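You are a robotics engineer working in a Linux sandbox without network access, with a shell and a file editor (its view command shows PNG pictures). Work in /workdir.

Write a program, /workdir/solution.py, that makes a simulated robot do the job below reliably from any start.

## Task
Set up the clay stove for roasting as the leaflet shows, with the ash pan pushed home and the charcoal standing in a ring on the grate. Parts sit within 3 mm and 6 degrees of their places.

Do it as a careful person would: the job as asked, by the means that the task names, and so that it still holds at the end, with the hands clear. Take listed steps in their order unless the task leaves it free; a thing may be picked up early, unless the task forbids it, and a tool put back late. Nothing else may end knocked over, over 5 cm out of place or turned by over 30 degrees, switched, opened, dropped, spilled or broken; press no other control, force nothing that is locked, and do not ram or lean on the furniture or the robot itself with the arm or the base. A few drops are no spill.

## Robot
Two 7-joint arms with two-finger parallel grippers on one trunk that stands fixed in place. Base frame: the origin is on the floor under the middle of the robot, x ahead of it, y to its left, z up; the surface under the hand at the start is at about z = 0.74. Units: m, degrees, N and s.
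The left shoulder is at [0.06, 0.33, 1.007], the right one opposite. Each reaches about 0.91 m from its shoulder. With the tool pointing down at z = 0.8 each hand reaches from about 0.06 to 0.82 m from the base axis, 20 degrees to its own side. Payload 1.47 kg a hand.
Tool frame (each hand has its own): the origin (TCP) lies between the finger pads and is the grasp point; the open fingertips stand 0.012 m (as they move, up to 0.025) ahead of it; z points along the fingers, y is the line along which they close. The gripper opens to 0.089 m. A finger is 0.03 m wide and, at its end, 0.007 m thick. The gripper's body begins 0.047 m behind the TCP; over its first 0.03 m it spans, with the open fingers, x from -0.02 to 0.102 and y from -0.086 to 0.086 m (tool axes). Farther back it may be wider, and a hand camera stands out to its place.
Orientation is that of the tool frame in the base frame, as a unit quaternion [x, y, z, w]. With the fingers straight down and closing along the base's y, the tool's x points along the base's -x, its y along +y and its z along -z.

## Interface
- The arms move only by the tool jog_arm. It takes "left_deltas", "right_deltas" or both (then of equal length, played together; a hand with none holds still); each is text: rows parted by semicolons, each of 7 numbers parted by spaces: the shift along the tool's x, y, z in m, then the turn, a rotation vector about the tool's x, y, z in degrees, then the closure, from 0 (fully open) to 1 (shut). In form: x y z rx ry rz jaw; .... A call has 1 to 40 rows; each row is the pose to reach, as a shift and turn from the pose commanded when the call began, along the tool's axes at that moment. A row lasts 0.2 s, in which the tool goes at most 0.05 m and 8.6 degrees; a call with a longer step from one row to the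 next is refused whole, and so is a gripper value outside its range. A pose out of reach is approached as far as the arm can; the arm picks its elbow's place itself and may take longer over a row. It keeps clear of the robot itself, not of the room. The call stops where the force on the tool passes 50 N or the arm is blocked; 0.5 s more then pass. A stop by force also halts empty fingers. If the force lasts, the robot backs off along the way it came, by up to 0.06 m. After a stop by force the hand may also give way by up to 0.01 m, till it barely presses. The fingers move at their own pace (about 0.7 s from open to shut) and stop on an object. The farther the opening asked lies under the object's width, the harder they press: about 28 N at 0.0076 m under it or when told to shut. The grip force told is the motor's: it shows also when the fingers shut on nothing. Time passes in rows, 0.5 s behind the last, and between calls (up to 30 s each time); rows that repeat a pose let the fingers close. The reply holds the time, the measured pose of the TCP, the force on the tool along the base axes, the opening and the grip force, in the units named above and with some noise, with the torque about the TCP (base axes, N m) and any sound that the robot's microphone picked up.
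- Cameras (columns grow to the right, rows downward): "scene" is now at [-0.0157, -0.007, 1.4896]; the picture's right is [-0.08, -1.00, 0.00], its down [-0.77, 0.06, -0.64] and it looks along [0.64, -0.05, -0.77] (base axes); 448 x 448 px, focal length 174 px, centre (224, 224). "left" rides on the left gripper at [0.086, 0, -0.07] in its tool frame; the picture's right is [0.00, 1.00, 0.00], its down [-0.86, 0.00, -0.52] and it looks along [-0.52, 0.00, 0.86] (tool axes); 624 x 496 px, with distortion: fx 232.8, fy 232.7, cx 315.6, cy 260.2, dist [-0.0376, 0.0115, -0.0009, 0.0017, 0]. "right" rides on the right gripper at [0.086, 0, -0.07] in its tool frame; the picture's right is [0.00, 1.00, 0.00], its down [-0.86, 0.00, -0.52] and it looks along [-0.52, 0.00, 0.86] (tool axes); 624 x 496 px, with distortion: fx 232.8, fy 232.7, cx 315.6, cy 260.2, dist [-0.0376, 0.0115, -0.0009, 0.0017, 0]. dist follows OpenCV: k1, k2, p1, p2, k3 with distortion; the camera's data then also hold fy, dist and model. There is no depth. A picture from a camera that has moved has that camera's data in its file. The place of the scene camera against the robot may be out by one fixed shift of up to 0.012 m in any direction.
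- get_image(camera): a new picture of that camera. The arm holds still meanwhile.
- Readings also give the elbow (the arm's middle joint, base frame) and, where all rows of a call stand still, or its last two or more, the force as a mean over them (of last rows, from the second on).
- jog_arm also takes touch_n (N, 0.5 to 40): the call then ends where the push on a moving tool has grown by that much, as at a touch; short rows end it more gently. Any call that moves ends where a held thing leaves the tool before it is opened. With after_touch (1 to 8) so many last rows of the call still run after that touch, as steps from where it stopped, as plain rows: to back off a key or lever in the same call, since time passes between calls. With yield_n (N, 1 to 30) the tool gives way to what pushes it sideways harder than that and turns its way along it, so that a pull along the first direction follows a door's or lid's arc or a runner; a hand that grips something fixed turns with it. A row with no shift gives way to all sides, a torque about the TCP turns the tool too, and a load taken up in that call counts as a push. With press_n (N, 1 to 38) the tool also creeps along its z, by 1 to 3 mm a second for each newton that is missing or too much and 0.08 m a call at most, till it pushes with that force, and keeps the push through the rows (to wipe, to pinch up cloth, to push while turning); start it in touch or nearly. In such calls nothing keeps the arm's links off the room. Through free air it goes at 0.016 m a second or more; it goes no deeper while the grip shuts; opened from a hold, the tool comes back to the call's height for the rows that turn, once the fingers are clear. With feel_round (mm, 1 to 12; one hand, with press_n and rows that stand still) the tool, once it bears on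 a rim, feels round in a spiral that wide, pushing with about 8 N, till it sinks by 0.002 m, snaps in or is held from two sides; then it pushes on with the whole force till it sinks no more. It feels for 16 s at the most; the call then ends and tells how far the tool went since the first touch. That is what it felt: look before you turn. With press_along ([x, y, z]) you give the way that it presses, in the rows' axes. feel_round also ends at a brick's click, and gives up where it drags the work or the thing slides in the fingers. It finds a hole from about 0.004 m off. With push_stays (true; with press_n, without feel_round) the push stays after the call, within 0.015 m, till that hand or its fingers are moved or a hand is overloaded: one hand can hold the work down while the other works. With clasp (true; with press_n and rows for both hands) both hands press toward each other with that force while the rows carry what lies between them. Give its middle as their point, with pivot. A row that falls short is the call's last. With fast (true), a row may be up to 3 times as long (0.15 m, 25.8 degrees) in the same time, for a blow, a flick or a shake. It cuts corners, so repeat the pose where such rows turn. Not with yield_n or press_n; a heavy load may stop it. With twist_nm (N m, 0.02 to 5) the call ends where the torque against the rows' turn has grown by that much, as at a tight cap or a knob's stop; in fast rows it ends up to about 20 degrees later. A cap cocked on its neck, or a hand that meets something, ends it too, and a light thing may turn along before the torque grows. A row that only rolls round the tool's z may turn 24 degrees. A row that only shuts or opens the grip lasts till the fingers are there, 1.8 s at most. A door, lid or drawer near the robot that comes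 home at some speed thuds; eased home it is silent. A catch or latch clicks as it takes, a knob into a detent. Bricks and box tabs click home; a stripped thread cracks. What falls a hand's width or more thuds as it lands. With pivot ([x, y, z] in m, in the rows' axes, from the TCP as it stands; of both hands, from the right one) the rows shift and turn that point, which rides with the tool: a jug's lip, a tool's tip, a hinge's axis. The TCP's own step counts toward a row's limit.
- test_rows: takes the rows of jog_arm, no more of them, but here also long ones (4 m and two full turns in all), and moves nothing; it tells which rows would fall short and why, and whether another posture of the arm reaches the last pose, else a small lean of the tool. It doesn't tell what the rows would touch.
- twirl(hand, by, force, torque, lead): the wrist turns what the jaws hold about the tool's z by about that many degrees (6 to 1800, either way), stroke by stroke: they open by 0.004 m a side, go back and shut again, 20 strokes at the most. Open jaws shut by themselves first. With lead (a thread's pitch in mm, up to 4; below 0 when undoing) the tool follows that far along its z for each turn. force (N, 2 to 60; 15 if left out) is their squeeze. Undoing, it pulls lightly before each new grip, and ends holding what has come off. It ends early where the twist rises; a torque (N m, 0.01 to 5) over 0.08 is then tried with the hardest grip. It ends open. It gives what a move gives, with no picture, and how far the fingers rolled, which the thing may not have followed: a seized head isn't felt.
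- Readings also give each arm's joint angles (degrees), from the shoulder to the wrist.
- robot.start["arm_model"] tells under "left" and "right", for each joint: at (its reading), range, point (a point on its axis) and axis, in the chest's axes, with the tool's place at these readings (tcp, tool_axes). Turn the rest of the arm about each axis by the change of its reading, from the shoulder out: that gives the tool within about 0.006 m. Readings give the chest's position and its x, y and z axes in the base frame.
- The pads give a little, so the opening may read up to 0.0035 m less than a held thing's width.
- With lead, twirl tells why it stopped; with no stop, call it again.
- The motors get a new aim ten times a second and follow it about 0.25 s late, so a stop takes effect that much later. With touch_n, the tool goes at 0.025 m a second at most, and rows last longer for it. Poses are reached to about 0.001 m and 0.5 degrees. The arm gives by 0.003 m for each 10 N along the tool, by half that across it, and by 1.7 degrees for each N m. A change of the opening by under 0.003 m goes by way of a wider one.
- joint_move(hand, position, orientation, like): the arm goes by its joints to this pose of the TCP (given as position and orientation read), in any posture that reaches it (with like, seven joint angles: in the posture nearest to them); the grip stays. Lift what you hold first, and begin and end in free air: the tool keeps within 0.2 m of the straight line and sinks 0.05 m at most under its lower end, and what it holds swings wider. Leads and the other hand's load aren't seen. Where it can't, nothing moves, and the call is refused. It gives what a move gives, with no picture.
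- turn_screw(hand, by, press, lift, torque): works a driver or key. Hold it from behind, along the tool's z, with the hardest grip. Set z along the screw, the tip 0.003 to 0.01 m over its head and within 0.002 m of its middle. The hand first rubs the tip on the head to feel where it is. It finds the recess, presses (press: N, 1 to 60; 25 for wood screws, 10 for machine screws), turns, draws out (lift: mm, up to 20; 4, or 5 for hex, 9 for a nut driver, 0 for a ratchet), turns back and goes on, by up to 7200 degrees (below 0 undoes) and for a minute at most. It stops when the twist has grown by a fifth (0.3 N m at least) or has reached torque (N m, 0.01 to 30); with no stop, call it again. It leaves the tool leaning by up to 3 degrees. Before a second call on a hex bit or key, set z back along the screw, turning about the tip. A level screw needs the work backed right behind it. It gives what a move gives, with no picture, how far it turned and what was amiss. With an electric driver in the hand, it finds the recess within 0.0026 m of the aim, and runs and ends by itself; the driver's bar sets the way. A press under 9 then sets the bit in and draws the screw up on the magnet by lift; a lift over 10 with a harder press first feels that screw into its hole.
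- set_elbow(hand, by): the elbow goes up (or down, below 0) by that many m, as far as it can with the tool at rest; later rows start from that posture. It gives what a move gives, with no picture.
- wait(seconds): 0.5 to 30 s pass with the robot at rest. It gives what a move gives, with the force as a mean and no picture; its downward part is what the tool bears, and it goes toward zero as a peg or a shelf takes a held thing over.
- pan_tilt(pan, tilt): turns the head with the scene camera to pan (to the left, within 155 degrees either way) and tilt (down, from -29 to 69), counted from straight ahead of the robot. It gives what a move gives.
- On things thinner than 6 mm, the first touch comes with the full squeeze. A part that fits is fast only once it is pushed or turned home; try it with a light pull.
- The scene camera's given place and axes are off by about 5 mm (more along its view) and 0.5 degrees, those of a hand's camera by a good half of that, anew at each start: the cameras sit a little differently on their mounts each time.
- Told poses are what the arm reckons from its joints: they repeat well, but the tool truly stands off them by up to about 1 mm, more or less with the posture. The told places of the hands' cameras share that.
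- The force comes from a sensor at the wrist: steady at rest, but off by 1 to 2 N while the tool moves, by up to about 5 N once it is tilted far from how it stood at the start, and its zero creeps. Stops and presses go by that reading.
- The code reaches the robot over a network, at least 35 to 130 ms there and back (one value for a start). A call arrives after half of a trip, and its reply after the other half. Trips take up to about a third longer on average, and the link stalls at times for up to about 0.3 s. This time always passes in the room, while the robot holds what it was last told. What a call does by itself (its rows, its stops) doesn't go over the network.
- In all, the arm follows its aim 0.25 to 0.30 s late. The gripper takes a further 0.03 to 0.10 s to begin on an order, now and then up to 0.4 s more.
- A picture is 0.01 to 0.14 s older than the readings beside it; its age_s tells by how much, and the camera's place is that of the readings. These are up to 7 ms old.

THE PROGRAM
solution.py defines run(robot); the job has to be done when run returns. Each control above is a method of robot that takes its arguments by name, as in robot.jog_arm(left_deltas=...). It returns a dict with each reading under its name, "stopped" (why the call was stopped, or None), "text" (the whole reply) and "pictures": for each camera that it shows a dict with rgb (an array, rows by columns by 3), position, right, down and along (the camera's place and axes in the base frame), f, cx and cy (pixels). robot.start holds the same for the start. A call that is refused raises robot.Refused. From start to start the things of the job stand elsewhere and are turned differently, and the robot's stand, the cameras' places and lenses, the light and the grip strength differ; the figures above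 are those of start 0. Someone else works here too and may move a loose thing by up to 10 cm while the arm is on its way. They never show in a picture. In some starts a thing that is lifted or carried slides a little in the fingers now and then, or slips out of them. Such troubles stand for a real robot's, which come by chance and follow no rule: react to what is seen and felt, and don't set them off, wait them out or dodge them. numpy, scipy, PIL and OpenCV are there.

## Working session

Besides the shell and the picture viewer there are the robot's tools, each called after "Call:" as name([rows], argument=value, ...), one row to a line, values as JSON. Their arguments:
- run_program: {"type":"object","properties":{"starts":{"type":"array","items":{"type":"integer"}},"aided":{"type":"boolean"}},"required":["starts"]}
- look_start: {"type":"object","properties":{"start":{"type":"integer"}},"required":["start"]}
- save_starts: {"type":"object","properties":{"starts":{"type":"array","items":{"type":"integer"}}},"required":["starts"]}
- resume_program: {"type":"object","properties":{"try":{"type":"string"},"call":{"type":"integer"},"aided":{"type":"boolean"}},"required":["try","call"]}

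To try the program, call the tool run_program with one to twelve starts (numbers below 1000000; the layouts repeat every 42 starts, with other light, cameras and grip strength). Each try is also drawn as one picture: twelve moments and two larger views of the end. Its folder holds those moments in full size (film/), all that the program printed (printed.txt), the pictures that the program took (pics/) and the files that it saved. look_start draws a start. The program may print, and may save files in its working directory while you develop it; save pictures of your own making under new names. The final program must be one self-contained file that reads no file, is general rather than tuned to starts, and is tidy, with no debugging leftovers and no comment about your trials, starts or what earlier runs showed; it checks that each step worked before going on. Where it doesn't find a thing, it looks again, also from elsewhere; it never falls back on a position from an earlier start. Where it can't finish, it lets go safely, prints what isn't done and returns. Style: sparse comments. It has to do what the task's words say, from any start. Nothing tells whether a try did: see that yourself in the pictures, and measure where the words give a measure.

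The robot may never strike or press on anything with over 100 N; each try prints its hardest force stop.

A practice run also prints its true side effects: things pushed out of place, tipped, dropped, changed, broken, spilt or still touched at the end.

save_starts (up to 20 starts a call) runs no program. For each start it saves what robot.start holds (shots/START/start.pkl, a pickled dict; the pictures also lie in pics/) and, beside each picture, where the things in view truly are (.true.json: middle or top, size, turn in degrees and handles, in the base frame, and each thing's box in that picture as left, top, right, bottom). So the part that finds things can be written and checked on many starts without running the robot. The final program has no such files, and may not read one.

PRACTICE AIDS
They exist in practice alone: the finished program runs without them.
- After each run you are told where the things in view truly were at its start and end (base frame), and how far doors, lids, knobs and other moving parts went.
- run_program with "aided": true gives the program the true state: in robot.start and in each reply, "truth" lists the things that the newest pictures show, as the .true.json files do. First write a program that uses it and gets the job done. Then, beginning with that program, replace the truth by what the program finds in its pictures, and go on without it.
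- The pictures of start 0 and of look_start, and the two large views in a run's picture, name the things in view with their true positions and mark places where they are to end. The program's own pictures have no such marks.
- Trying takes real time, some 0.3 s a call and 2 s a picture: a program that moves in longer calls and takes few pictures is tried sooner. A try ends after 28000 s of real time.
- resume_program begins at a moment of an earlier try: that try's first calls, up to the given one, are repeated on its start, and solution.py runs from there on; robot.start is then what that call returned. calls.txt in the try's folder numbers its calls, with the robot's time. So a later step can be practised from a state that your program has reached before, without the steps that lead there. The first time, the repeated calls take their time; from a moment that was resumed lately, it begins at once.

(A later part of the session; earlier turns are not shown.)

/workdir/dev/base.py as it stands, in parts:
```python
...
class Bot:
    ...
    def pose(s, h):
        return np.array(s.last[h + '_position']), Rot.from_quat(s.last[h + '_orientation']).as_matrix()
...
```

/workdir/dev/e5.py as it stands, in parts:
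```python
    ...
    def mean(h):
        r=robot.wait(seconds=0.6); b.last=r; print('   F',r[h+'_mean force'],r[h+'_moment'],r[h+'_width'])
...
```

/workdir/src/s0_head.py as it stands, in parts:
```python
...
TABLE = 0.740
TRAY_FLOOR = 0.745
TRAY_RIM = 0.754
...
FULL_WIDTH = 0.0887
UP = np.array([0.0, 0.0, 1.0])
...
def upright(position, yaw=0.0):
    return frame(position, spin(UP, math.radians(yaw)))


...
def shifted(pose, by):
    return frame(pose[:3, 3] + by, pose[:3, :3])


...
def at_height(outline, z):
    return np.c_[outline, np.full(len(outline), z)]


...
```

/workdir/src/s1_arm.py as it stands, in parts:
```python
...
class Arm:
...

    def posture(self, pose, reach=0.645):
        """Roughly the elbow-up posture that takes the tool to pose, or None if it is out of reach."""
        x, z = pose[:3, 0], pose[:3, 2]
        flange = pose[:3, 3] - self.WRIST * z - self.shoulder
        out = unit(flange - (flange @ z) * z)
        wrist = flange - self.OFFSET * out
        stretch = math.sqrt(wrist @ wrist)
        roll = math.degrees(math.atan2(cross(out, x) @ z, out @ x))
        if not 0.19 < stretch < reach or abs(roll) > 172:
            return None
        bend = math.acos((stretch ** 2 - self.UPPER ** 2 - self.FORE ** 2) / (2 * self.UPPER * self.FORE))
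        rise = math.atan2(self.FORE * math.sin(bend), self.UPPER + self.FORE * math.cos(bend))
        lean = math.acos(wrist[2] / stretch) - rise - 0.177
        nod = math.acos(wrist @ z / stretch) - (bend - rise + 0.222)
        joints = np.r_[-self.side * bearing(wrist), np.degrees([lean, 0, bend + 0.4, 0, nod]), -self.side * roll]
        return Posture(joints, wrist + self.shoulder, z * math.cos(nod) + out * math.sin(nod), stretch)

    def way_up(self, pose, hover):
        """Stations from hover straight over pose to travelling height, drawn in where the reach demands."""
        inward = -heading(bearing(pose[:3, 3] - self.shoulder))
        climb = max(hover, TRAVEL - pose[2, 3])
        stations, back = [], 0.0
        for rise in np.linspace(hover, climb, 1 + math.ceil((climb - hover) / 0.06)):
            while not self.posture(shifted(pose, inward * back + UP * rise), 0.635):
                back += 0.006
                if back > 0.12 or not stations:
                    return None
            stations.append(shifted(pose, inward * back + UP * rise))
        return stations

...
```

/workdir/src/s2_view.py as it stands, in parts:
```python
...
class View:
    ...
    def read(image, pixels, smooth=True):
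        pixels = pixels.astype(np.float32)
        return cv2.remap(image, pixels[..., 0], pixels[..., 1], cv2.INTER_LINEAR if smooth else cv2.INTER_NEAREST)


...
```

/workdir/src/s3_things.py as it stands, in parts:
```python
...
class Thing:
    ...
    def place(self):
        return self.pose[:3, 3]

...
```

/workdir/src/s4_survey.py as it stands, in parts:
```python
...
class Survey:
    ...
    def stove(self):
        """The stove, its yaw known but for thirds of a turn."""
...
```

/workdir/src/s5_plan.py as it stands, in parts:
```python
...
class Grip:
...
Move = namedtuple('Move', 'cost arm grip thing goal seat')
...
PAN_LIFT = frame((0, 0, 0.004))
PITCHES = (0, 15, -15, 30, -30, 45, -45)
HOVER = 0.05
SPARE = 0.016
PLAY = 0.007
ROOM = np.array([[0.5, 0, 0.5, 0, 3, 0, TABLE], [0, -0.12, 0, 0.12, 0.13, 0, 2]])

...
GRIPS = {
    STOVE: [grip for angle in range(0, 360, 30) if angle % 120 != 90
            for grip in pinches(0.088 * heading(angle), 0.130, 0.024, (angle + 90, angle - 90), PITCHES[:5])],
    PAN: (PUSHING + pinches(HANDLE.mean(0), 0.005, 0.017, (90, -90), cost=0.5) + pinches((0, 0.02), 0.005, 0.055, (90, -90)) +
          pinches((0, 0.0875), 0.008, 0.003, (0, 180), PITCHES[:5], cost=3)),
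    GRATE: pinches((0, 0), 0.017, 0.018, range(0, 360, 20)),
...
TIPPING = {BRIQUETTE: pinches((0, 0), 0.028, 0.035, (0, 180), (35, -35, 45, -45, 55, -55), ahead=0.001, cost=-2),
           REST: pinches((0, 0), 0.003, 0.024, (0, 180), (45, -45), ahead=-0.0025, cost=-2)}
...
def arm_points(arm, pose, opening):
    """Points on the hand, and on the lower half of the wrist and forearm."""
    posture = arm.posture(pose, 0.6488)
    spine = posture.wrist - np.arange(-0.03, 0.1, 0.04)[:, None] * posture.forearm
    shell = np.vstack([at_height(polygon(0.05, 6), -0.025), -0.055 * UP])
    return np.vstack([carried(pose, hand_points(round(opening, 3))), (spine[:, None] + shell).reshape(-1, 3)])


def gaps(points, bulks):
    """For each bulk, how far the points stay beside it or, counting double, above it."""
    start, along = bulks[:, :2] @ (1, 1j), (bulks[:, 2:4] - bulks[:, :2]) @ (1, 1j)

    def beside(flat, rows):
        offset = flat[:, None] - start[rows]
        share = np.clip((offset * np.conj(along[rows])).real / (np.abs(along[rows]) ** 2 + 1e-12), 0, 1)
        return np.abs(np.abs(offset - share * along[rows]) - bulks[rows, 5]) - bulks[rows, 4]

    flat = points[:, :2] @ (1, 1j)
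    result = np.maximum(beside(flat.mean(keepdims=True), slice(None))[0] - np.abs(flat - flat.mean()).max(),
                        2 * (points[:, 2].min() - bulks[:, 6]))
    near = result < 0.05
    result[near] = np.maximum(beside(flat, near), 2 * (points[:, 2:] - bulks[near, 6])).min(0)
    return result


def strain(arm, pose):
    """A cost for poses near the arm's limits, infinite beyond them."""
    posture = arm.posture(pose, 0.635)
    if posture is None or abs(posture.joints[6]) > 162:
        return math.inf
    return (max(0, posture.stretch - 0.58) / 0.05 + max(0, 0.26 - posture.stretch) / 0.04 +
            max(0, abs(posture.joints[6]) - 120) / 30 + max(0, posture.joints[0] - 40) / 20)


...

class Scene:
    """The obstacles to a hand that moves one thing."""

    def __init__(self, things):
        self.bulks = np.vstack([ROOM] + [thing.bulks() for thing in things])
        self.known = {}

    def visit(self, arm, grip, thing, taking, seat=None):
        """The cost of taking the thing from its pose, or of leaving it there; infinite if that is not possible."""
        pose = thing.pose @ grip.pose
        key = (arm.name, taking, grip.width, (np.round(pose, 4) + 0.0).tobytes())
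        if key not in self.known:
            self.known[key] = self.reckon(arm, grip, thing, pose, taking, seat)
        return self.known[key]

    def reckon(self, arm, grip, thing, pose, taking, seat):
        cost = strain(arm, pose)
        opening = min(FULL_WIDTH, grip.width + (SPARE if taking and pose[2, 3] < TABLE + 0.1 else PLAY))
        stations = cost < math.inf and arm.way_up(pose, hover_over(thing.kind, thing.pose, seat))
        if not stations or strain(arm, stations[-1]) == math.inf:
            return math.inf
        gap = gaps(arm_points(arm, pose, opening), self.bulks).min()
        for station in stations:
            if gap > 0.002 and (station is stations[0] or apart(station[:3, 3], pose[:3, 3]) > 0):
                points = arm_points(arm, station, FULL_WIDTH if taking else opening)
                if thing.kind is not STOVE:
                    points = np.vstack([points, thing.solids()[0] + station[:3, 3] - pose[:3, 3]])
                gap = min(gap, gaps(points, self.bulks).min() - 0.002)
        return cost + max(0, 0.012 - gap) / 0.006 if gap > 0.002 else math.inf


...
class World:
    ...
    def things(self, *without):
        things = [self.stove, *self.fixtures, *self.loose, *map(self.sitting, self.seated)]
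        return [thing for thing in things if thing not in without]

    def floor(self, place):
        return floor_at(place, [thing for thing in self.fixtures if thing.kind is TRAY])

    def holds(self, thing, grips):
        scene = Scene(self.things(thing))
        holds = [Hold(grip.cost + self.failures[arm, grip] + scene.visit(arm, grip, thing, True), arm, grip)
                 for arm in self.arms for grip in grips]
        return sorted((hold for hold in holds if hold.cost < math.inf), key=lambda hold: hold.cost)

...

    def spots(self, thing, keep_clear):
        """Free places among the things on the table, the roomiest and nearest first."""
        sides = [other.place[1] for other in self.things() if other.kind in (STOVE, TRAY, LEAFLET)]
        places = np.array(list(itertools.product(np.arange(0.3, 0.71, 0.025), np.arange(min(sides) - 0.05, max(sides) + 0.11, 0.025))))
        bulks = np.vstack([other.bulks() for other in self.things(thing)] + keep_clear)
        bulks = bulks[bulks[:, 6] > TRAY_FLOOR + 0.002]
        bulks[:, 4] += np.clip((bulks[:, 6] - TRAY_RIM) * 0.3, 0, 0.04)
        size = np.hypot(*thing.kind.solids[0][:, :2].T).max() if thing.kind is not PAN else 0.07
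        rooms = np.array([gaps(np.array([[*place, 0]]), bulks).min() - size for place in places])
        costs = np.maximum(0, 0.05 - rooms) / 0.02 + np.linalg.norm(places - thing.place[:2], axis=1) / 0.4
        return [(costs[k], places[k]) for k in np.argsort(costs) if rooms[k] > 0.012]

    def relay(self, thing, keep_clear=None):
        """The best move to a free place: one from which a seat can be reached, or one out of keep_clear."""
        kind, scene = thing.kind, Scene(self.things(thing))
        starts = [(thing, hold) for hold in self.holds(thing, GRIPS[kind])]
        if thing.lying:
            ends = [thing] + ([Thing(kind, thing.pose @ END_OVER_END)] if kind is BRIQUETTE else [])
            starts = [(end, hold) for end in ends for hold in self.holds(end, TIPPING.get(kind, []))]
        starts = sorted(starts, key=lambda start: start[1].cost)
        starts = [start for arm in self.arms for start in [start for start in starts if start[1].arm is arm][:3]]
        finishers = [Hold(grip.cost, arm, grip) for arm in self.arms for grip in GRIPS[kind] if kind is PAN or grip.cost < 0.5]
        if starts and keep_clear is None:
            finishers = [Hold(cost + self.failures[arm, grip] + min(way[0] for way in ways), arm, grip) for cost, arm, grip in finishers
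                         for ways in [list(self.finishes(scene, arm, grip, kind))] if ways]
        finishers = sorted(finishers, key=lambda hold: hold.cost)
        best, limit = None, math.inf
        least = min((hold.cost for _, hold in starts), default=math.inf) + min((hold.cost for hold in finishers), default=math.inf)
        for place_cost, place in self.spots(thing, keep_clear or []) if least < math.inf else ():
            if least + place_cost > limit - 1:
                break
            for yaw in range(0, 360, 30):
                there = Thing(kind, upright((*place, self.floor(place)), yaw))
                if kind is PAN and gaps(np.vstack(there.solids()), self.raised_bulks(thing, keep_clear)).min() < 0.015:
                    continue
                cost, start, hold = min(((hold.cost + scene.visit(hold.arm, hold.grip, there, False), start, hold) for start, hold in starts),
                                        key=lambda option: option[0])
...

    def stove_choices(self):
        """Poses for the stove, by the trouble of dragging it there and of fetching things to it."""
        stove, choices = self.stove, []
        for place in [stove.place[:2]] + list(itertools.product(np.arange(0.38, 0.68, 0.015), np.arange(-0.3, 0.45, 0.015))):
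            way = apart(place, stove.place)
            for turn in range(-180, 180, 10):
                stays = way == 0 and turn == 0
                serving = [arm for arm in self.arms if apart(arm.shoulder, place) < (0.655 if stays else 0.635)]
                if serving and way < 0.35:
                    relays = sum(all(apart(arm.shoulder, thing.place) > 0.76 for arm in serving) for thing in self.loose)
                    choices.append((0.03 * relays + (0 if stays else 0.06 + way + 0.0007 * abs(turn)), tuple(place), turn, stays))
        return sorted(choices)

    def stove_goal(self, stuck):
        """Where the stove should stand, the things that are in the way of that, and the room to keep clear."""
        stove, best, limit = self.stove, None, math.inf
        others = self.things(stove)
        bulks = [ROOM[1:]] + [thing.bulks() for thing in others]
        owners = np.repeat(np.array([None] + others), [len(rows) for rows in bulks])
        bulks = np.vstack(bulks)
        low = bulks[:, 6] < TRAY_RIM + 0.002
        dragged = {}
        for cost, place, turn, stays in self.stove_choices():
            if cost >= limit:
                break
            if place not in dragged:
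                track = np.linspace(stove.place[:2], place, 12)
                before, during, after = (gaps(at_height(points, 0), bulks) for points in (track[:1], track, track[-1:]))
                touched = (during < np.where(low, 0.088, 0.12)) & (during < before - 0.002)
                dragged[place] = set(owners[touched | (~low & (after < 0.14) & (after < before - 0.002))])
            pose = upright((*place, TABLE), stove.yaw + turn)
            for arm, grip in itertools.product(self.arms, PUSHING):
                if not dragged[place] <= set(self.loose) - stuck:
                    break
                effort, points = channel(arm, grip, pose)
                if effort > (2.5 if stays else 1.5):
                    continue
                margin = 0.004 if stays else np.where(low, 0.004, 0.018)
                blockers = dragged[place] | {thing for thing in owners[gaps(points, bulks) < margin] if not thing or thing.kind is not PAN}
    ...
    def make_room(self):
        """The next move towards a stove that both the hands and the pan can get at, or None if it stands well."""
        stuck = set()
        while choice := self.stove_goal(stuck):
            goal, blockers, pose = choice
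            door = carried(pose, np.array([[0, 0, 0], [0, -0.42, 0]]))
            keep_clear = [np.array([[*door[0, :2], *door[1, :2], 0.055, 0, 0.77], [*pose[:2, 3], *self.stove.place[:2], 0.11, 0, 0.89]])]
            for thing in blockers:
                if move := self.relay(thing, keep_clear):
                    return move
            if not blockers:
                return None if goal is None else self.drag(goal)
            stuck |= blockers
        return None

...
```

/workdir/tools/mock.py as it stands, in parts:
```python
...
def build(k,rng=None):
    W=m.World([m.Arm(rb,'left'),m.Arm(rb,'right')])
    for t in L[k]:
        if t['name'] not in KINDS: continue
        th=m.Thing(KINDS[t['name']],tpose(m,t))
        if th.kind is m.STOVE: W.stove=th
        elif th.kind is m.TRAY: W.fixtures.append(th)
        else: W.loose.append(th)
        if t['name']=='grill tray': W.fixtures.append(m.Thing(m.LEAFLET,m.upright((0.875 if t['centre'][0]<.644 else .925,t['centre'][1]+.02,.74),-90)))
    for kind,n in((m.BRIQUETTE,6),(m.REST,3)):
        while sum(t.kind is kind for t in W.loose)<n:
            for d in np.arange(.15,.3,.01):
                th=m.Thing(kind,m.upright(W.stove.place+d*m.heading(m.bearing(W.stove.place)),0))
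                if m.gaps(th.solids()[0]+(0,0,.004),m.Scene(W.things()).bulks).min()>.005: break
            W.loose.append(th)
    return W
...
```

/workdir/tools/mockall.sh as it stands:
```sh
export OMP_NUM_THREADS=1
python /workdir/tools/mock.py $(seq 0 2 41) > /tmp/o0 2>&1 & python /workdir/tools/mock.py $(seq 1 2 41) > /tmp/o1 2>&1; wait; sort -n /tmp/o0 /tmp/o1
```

Call:
run_program(starts=[0])

```text
start 0: the program ran to its end; ended at 11 s after 28 calls; force stops 0; side effects: none; picture: runs/011_start0/film.png
truly, at the start (base frame, m): clay stove middle [0.625, -0.083, 0.821], turned -90.0 degrees; ash pan middle [0.67, 0.133, 0.758], turned -93.0 degrees; clay grate middle [0.694, 0.26, 0.762], turned -93.0 degrees; charcoal briquette middle [0.612, 0.45, 0.767], turned 40.0 degrees; charcoal briquette middle [0.573, 0.318, 0.772], turned 68.0 degrees; charcoal briquette middle [0.778, 0.013, 0.767], turned -94.0 degrees; charcoal briquette middle [0.446, 0.376, 0.767], turned -178.0 degrees; charcoal briquette middle [0.541, 0.193, 0.772], turned 104.0 degrees; charcoal briquette middle [0.489, -0.078, 0.767], turned -168.0 degrees; pot rest middle [0.363, -0.346, 0.752], turned 41.0 degrees; pot rest middle [0.592, -0.253, 0.752], turned -171.0 degrees; pot rest middle [0.438, -0.311, 0.752], turned -159.0 degrees; round grill middle [0.635, -0.423, 0.759], turned 63.0 degrees; charcoal tray middle [0.604, 0.219, 0.747], turned -93.0 degrees
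truly, at the end (base frame, m): clay stove middle [0.625, -0.083, 0.821], turned -90.0 degrees; ash pan middle [0.67, 0.133, 0.758], turned -93.0 degrees; clay grate middle [0.694, 0.26, 0.762], turned -93.0 degrees; charcoal briquette middle [0.612, 0.45, 0.767], turned 40.0 degrees; charcoal briquette middle [0.573, 0.318, 0.772], turned 68.0 degrees; charcoal briquette middle [0.778, 0.013, 0.767], turned -94.0 degrees; charcoal briquette middle [0.446, 0.376, 0.767], turned -178.0 degrees; charcoal briquette middle [0.541, 0.193, 0.772], turned 104.0 degrees; charcoal briquette middle [0.489, -0.078, 0.767], turned -168.0 degrees; pot rest middle [0.363, -0.346, 0.752], turned 41.0 degrees; pot rest middle [0.592, -0.253, 0.752], turned -171.0 degrees; pot rest middle [0.438, -0.311, 0.752], turned -159.0 degrees; round grill middle [0.635, -0.423, 0.759], turned 63.0 degrees; charcoal tray middle [0.604, 0.219, 0.747], turned -93.0 degrees
in [0.34 0.1  0.79] (0.21, -122, array([0.19, 0.16, 0.99])) every row is in reach
in [0.31 0.1  0.79] (0.193, -117, array([0.16, 0.17, 0.99])) every row is in reach
in [0.28 0.1  0.79] None every row is in reach
in [0.25 0.1  0.79] None every row is in reach
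in [0.34 0.   0.79] (0.295, -113, array([0.2 , 0.07, 0.99])) every row is in reach
in [0.31 0.   0.79] (0.282, -109, array([0.17, 0.07, 1.  ])) every row is in reach
in [0.28 0.   0.79] (0.271, -105, array([0.15, 0.07, 1.  ])) every row is in reach
in [0.25 0.   0.79] (0.263, -101, array([0.12, 0.07, 1.  ])) every row is in reach
in [ 0.34 -0.1   0.79] (0.385, -108, array([ 0.2 , -0.03,  1.  ])) every row is in reach
in [ 0.31 -0.1   0.79] (0.375, -105, array([ 0.18, -0.03,  1.  ])) every row is in reach
in [ 0.28 -0.1   0.79] (0.367, -102, array([ 0.15, -0.03,  1.  ])) every row is in reach
in [ 0.25 -0.1   0.79] (0.361, -98, array([ 0.12, -0.02,  1.  ])) every row is in reach
v [ 0.28 -0.2   0.79] (0.499, 7, array([ 0.25, -0.13,  1.04])) every row is in reach
v [ 0.35 -0.2   0.79] (0.529, 1, array([ 0.31, -0.13,  1.04])) every row is in reach
v [0.22 0.   0.79] (0.292, 4, array([0.19, 0.07, 1.04])) every row is in reach
v [0.25 0.3  0.79] None every row is in reach
v [0.3  0.3  0.79] None every row is in reach
far [0.84 0.1  0.8 ] (0.622, 0, array([0.66, 0.16, 0.98])) every row is in reach
far [0.85 0.1  0.8 ] (0.632, 0, array([0.67, 0.15, 0.98])) every row is in reach
far [0.85 0.1  0.8 ] (0.637, 0, array([0.67, 0.15, 0.98])) every row is in reach
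far [0.86 0.1  0.8 ] (0.642, 0, array([0.68, 0.15, 0.98])) every row is in reach
far [0.87 0.09 0.8 ] None every row is in reach
far [0.88 0.09 0.8 ] (0.628, 0, array([0.66, 0.16, 0.92])) every row is in reach
far [0.89 0.09 0.8 ] (0.638, 0, array([0.67, 0.15, 0.92])) every row is in reach
far [0.9  0.09 0.8 ] (0.647, 0, array([0.68, 0.15, 0.92])) every row is in reach
```

```bash
cd /workdir && ls runs/011_start0/film; python - <<'E'
import cv2,glob
f=sorted(glob.glob('/workdir/runs/011_start0/film/*'))
print([cv2.imread(x).shape for x in f[-3:]])
im=cv2.imread('/workdir/runs/011_start0/film.png'); print(im.shape)
cv2.imwrite('/workdir/v/a.png',cv2.resize(im,None,fx=.6,fy=.6,interpolation=cv2.INTER_AREA))
E
```

```text
00_0s.png
01_0s.png
02_0s.png
03_6s.png
04_6s.png
05_6s.png
06_6s.png
07_6s.png
08_6s.png
09_11s.png
10_11s.png
11_11s.png
[(400, 640, 3), (400, 640, 3), (400, 640, 3)]
(1000, 1280, 3)
```

View /workdir/runs/011_start0/film/04_6s.png

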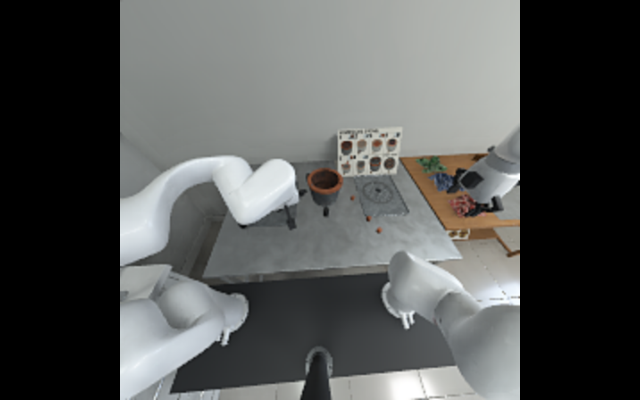

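```bash
cd /workdir && python - <<'E'
p='/workdir/src/s5_plan.py'; s=open(p).read()
def rep(a,b):
    global s
    assert a in s,a
    s=s.replace(a,b)
rep("ROOM = np.array([[0.5, 0, 0.5, 0, 3, 0, TABLE], [0, -0.12, 0, 0.12, 0.13, 0, 2]])",
    "ROOM = np.array([[0.5, 0, 0.5, 0, 3, 0, TABLE], [0, -0.33, 0, 0.33, 0.06, 0, 2]] + [[0.06, y, 0.06, y, 0.09, 0, 2] for y in (-0.33, 0.33)])")
rep("PITCHES = (0, 15, -15, 30, -30, 45, -45)","PITCHES = (0, 15, -15, 30, -30, 42, -42, 52, -52)")
rep("posture = arm.posture(pose, 0.635)\n    if posture is None or abs(posture.joints[6]) > 162:","posture = arm.posture(pose, 0.642)\n    if posture is None or abs(posture.joints[6]) > 165:")
rep("max(0, posture.stretch - 0.58) / 0.05 +","(max(0, posture.stretch - 0.57) / 0.05) ** 2 +")
rep("points = arm_points(arm, station, FULL_WIDTH if taking else opening)","points = arm_points(arm, station, opening)")
rep("opening = min(FULL_WIDTH, grip.width + (SPARE if taking and pose[2, 3] < TABLE + 0.1 else PLAY))","opening = opening_for(grip, thing) if taking else grip.width + PLAY")
rep('''class Scene:''','''def opening_for(grip, thing):
    """Room to spare for taking a thing, except for one that stands in the stove."""
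    return grip.width + (PLAY if thing.kind is BRIQUETTE and thing.place[2] > TABLE + 0.07 else SPARE)


class Scene:''')
rep('''    def holds(self, thing, grips):
        scene = Scene(self.things(thing))''','''    def holds(self, thing, grips, ignoring=()):
        scene = Scene(self.things(thing, *ignoring))''')
a=s.index("    def spots(self"); b=s.index("    def relay(self")
s=s[:a]+'''    def spots(self, thing, keep_clear):
        """Free poses among the things on the table with their costs, the roomiest and nearest first."""
        sides = [other.place[1] for other in self.things(thing)]
        places = np.array(list(itertools.product(np.arange(0.28, 0.71, 0.025), np.arange(min(sides), max(sides), 0.025))))
        bulks = np.vstack([other.bulks() for other in self.things(thing)] + keep_clear)
        bulks = bulks[bulks[:, 6] > TRAY_FLOOR + 0.002]
        bulks[:, 4] += np.clip((bulks[:, 6] - TRAY_RIM) * 0.3, 0, 0.04)
        shape = Thing(thing.kind, np.eye(4)).bulks()
        track = np.vstack([np.linspace(row[:2], row[2:4], 5) for row in shape]) @ (1, 1j)
        spots = []
        for yaw in range(0, 360, 30):
            if yaw == 0 or thing.kind is PAN:
                points = places @ (1, 1j) + track[:, None] * np.exp(1j * math.radians(yaw))
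                rooms = np.min([beside(row, bulks).min(1) - radius for row, radius in zip(points, np.repeat(shape[:, 4], 5))], 0)
            costs = np.maximum(0, 0.05 - rooms) / 0.02 + np.linalg.norm(places - thing.place[:2], axis=1) / 0.4
            spots += [(cost, *place, yaw) for cost, place in zip(costs[rooms > 0.012], places[rooms > 0.012])]
        return sorted(spots)

'''+s[b:]
a=s.index("        for place_cost, place in self.spots("); b=s.index("    def stove_choices")
s=s[:a]+'''        for place_cost, x, y, yaw in self.spots(thing, keep_clear or []) if least < math.inf else ():
            if least + place_cost > limit - 1:
                break
            there = Thing(kind, upright((x, y, self.floor((x, y))), yaw))
            cost, start, hold = min(((hold.cost + scene.visit(hold.arm, hold.grip, there, False), start, hold) for start, hold in starts),
                                    key=lambda option: option[0])
            for onward, arm, grip in finishers:
                if place_cost + cost + onward >= limit - 0.3:
                    break
                total = place_cost + cost + onward + scene.visit(arm, grip, there, True)
                if total < limit:
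                    limit, best = total, Move(total, hold.arm, hold.grip, start, there.pose, None)
        return best

    def unblock(self, thing):
        """A move that takes a small neighbour out of the way of a grip."""
        small = [other for other in self.loose if other.kind in TIPPING and other is not thing]
        for _, arm, grip in self.holds(thing, TIPPING.get(thing.kind, []) if thing.lying else GRIPS[thing.kind], small)[:5]:
            points = arm_points(arm, thing.pose @ grip.pose, opening_for(grip, thing))
            for other in small:
                if gaps(points, other.bulks()).min() < 0.006:
                    if move := self.relay(other, [np.array([[*thing.place[:2], *points.mean(0)[:2], 0.12, 0, TRAY_RIM]])]):
                        return move
        return None

    def elbow_room(self, thing):
        """For some good grips on a thing, where hand and wrist are lower than the stove's top."""
        others = [other for other in self.loose if other.kind in TIPPING] + [self.stove]
        clouds = [arm_points(arm, thing.pose @ grip.pose, opening_for(grip, thing))
                  for _, arm, grip in self.holds(thing, GRIPS[thing.kind], others)[:30]]
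        return [points[points[:, 2] < TABLE + 0.17, :2] @ (1, 1j) for points in clouds]

'''+s[b:]
a=s.index("def gaps("); b=s.index("def strain(")
s=s[:a]+'''def beside(places, bulks):
    """How far each place, given as a complex number, lies beside each bulk."""
    offset = places[:, None] - bulks[:, :2] @ (1, 1j)
    along = (bulks[:, 2:4] - bulks[:, :2]) @ (1, 1j)
    share = np.clip((offset * np.conj(along)).real / (np.abs(along) ** 2 + 1e-12), 0, 1)
    return np.abs(np.abs(offset - share * along) - bulks[:, 5]) - bulks[:, 4]


def gaps(points, bulks):
    """For each bulk, how far the points stay beside it or, counting double, above it."""
    places = points[:, :2] @ (1, 1j)
    middle = places.mean(keepdims=True)
    result = np.maximum(beside(middle, bulks)[0] - np.abs(places - middle).max(), 2 * (points[:, 2].min() - bulks[:, 6]))
    near = result < 0.05
    result[near] = np.maximum(beside(places, bulks[near]), 2 * (points[:, 2:] - bulks[near, 6])).min(0)
    return result


'''+s[b:]
rep("(0.655 if stays else 0.635)","(0.622 if stays else 0.605)")
rep("        dragged = {}\n","        dragged, rooms = {}, {thing: self.elbow_room(thing) for thing in self.loose}\n")
rep('''                before, during, after = (gaps(at_height(points, 0), bulks) for points in (track[:1], track, track[-1:]))
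                touched = (during < np.where(low, 0.088, 0.12)) & (during < before - 0.002)
                dragged[place] = set(owners[touched | (~low & (after < 0.14) & (after < before - 0.002))])
''','''                distances = beside(track @ (1, 1j), bulks)
                dragged[place] = set(owners[distances.min(0) < np.minimum(distances[0] - 0.002, np.where(low, 0.088, 0.12))])
                needed = 0.105 if place == tuple(stove.place[:2]) else 0.12
                dragged[place] |= {thing for thing, clouds in rooms.items()
                                   if clouds and all(np.abs(cloud - complex(*place)).min() < needed for cloud in clouds)}
''')
rep('''                    return move
        return None
''' if False else '''.cost):
                    return move
        return None
''','''.cost):
                    return move
        return next(filter(None, map(self.unblock, things)), None)
''')
open(p,'w').write(s)
p='/workdir/src/s1_arm.py'; s=open(p).read()
rep("while not self.posture(shifted(pose, inward * back + UP * rise), 0.635):","while not self.posture(shifted(pose, inward * back + UP * rise), 0.63 if stations else 0.646):")
rep("def posture(self, pose, reach=0.645):","def posture(self, pose, reach=0.6485):")
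open(p,'w').write(s)
p='/workdir/src/s5_plan.py'; s=open(p).read()
rep("posture = arm.posture(pose, 0.6488)","posture = arm.posture(pose)")
open(p,'w').write(s)
p='/workdir/tools/mock.py'; s=open(p).read()
rep("np.arange(.15,.3,.01)","np.arange(.18,.3,.01)")
open(p,'w').write(s)
E
timeout 560 bash tools/mockall.sh
```

```text
0 0cm 0d 4s ~br15 Pr28 Gl15 Bl30 Br Br15 Bl ~bl Br ~bl Br Rr Rr Rr15 Lr
1 19cm -10d 7s ~br ~bl Sr Pl28 Gl Bl Br Bl Bl Bl Bl Rr Rr Rr15 Lr
2 9cm 19d 4s Sl ~pl30 Pr28 Gl Bl Bl Bl Bl Bl Bl Rr15 Rr15 Rr15 Lr
3 12cm -67d 15s ~br ~bl15 Sl ~pl15 Pr28 Gl Bl Br Bl Bl Bl Bl Rr Rr Rr Lr
4 0cm 0d 3s ~rr Pl28 Gl15 Br Br Br ~bl42 Br ~bl Br ~bl Br Rr Rr Rr15 Lr
5 0cm 0d 2s ~bl15 ~pl Pl28 Gl15 Bl15 Bl Bl Bl Bl Bl Rl Rl15 Rl15 Ll
6 11cm 0d 3s ~rr15 Sl ~pl30 Pr28 Gl Bl15 Bl Bl Bl Bl ~bl15 Bl Rr Rr Rr Lr
7 7cm 10d 4s ~br15 Sl Pr38 Gl Bl15 Bl15 Bl Br Bl Bl Rr15 Rr Rr15 Lr
8 0cm 0d 2s Pl28 Gl15 Bl Bl15 Bl Bl Bl Bl Rr15 Rr Rr15 Lr
9 16cm 58d 10s ~bl Sl Sl ~pl15 Pl28 Gl Bl15 Bl Bl Bl Bl Bl Rr15 Rr15 Rr Lr
10 0cm 0d 3s ~rl15 ~pl Pr28 Gl Bl Bl15 Bl Bl Bl Bl Rl Rl15 Rr15 Lr
11 5cm -10d 4s Sl ~pl Pr28 Gl15 Bl15 Bl Bl Bl Bl Bl Rr Rr30 Rr30 Lr15
12 0cm 0d 2s ~br ~pl Pl28 Gl15 Br Br Br Br ~bl Br ~bl Br Rr Rr Rr15 Lr
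13 4cm 10d 3s ~bl Sl ~pl30 Pl28 Gl Bl15 Bl Bl Bl ~bl30 Bl ~bl30 Br Rr Rr Rr Lr
14 0cm 0d 2s ~pl Pl28 Gl Bl Bl Bl15 Bl Bl ~br30 Br Rr15 Rr Rr15 Lr
15 10cm -77d 23s ~bl ~bl Sl Pr28 Gl Bl15 Bl Bl Bl Bl Bl Rl Rl Rl15 Ll30
16 7cm 10d 17s ~rl ~bl Sl ~pl Pl28 Gl Bl Bl Bl Bl Bl ~bl15 Bl Rl Rl Rl15 Lr15
17 0cm -48d 3s Sl Pr28 Gl Bl Bl Bl Bl Bl ~bl30 Br Rr Rr Rr Lr
18 5cm 67d 34s ~rr Sr ~pl Pl28 Gl Bl Br Bl Bl ~br15 Bl ~br30 Br Rr Rr Rr15 Lr
19 12cm 0d 6s ~bl15 ~rr Sr ~pl Pr28 Gl15 Bl15 Bl15 Bl Bl Bl Bl Rr Rr Rr Lr
20 9cm -67d 5s Sl ~pl Pr28 Gl Bl15 Bl Bl Bl Bl ~bl15 Bl Rr15 Rr15 Rr15 Lr15
21 5cm 10d 13s ~bl Sl ~pl Pl28 Gl Bl30 Bl Bl Bl Bl Bl Rr Rr15 Rr15 Lr15
22 7cm 10d 4s ~bl15 Sl ~pl15 Pl28 Gl Bl15 Bl Bl Bl Bl Bl Rl Rr15 Rl15 Lr15
23 0cm 0d 2s ~pl Pl28 Gl Bl15 Bl Bl Bl Bl Bl Rr Rl Rl15 Lr15
24 0cm 19d 2s Sl ~pl42 Pr28 Gl15 Bl Br15 Bl Bl Bl Bl Rr Rr Rr15 Lr
25 2cm -77d 3s Sl Pl28 Gl Bl15 Bl Bl Bl Bl Bl Rr15 Rr15 Rr15 Lr
26 0cm 77d 4s Sr ~pl42 Pr28 Gl Br Bl Bl Bl Bl ~br30 Br Rr Rr Rr Lr
27 6cm 67d 10s ~rr Sl ~pl Pr28 Gl Br30 Bl Bl Bl Bl Bl Rr Rr Rr15 Lr
28 4cm 10d 4s Sl ~pl15 Pl28 Gl15 Bl15 Bl Bl Bl Bl Bl Rr Rr15 Rl15 Lr15
29 0cm 0d 2s ~pl Pl28 Gl Bl Bl Bl30 Bl Bl Bl Rr15 Rr15 Rl15 Lr15
30 6cm 67d 7s ~rr Sl ~pl Pr28 Gl Bl15 Bl Bl30 Bl Bl Bl Rr Rr Rr15 Lr
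31 12cm 10d 3s ~br Sr Pr28 Gl Bl Br Bl Bl Br Bl Rr Rr Rr Lr
32 9cm 96d 5s Sr ~pl15 Pr28 Gl Br15 Bl15 Bl Bl Bl ~bl42 Br Rl Rr Rr Lr
33 0cm 0d 4s ~pl15 Pr28 Gl Bl15 Bl Bl Bl ~bl15 Bl ~bl15 Bl Rl Rr15 Rr15 Lr15
34 20cm 10d 5s ~bl Sr ~pl15 Pl28 Gl Bl Bl Br Br Bl Bl Rr15 Rr Rr30 Lr
35 0cm 0d 3s ~rr15 ~pl15 Pr28 Gl Bl Bl Bl Bl Bl ~bl15 Bl Rr Rr Rr15 Lr
36 0cm 0d 2s Pr28 Gl15 Br Br Br30 Br Br ~bl Br Rr Rr15 Rr15 Lr
37 14cm 77d 13s ~br ~bl Sr Pr38 Gl15 Bl Br Bl Bl Bl Bl Rr Rr Rr15 Lr
38 14cm -67d 11s ~br Sr15 Pr28 Gl15 Br Br Br Bl Br ~bl Br Rr Rr Rr15 Lr
39 9cm 29d 22s ~pl Sl Pl28 Gl Bl15 Bl Bl Bl Bl Bl Rl Rl Rr30 Lr30
40 9cm -77d 6s ~bl15 Sl Pl38 Gl Bl Br Bl Bl Bl ~br30 Br Rr15 Rr Rr15 Lr
41 14cm 86d 18s ~bl15 ~br Sl ~pl30 Pr28 Gl Bl Bl15 Br15 Bl Bl Bl Rr Rr15 Rr Lr
```

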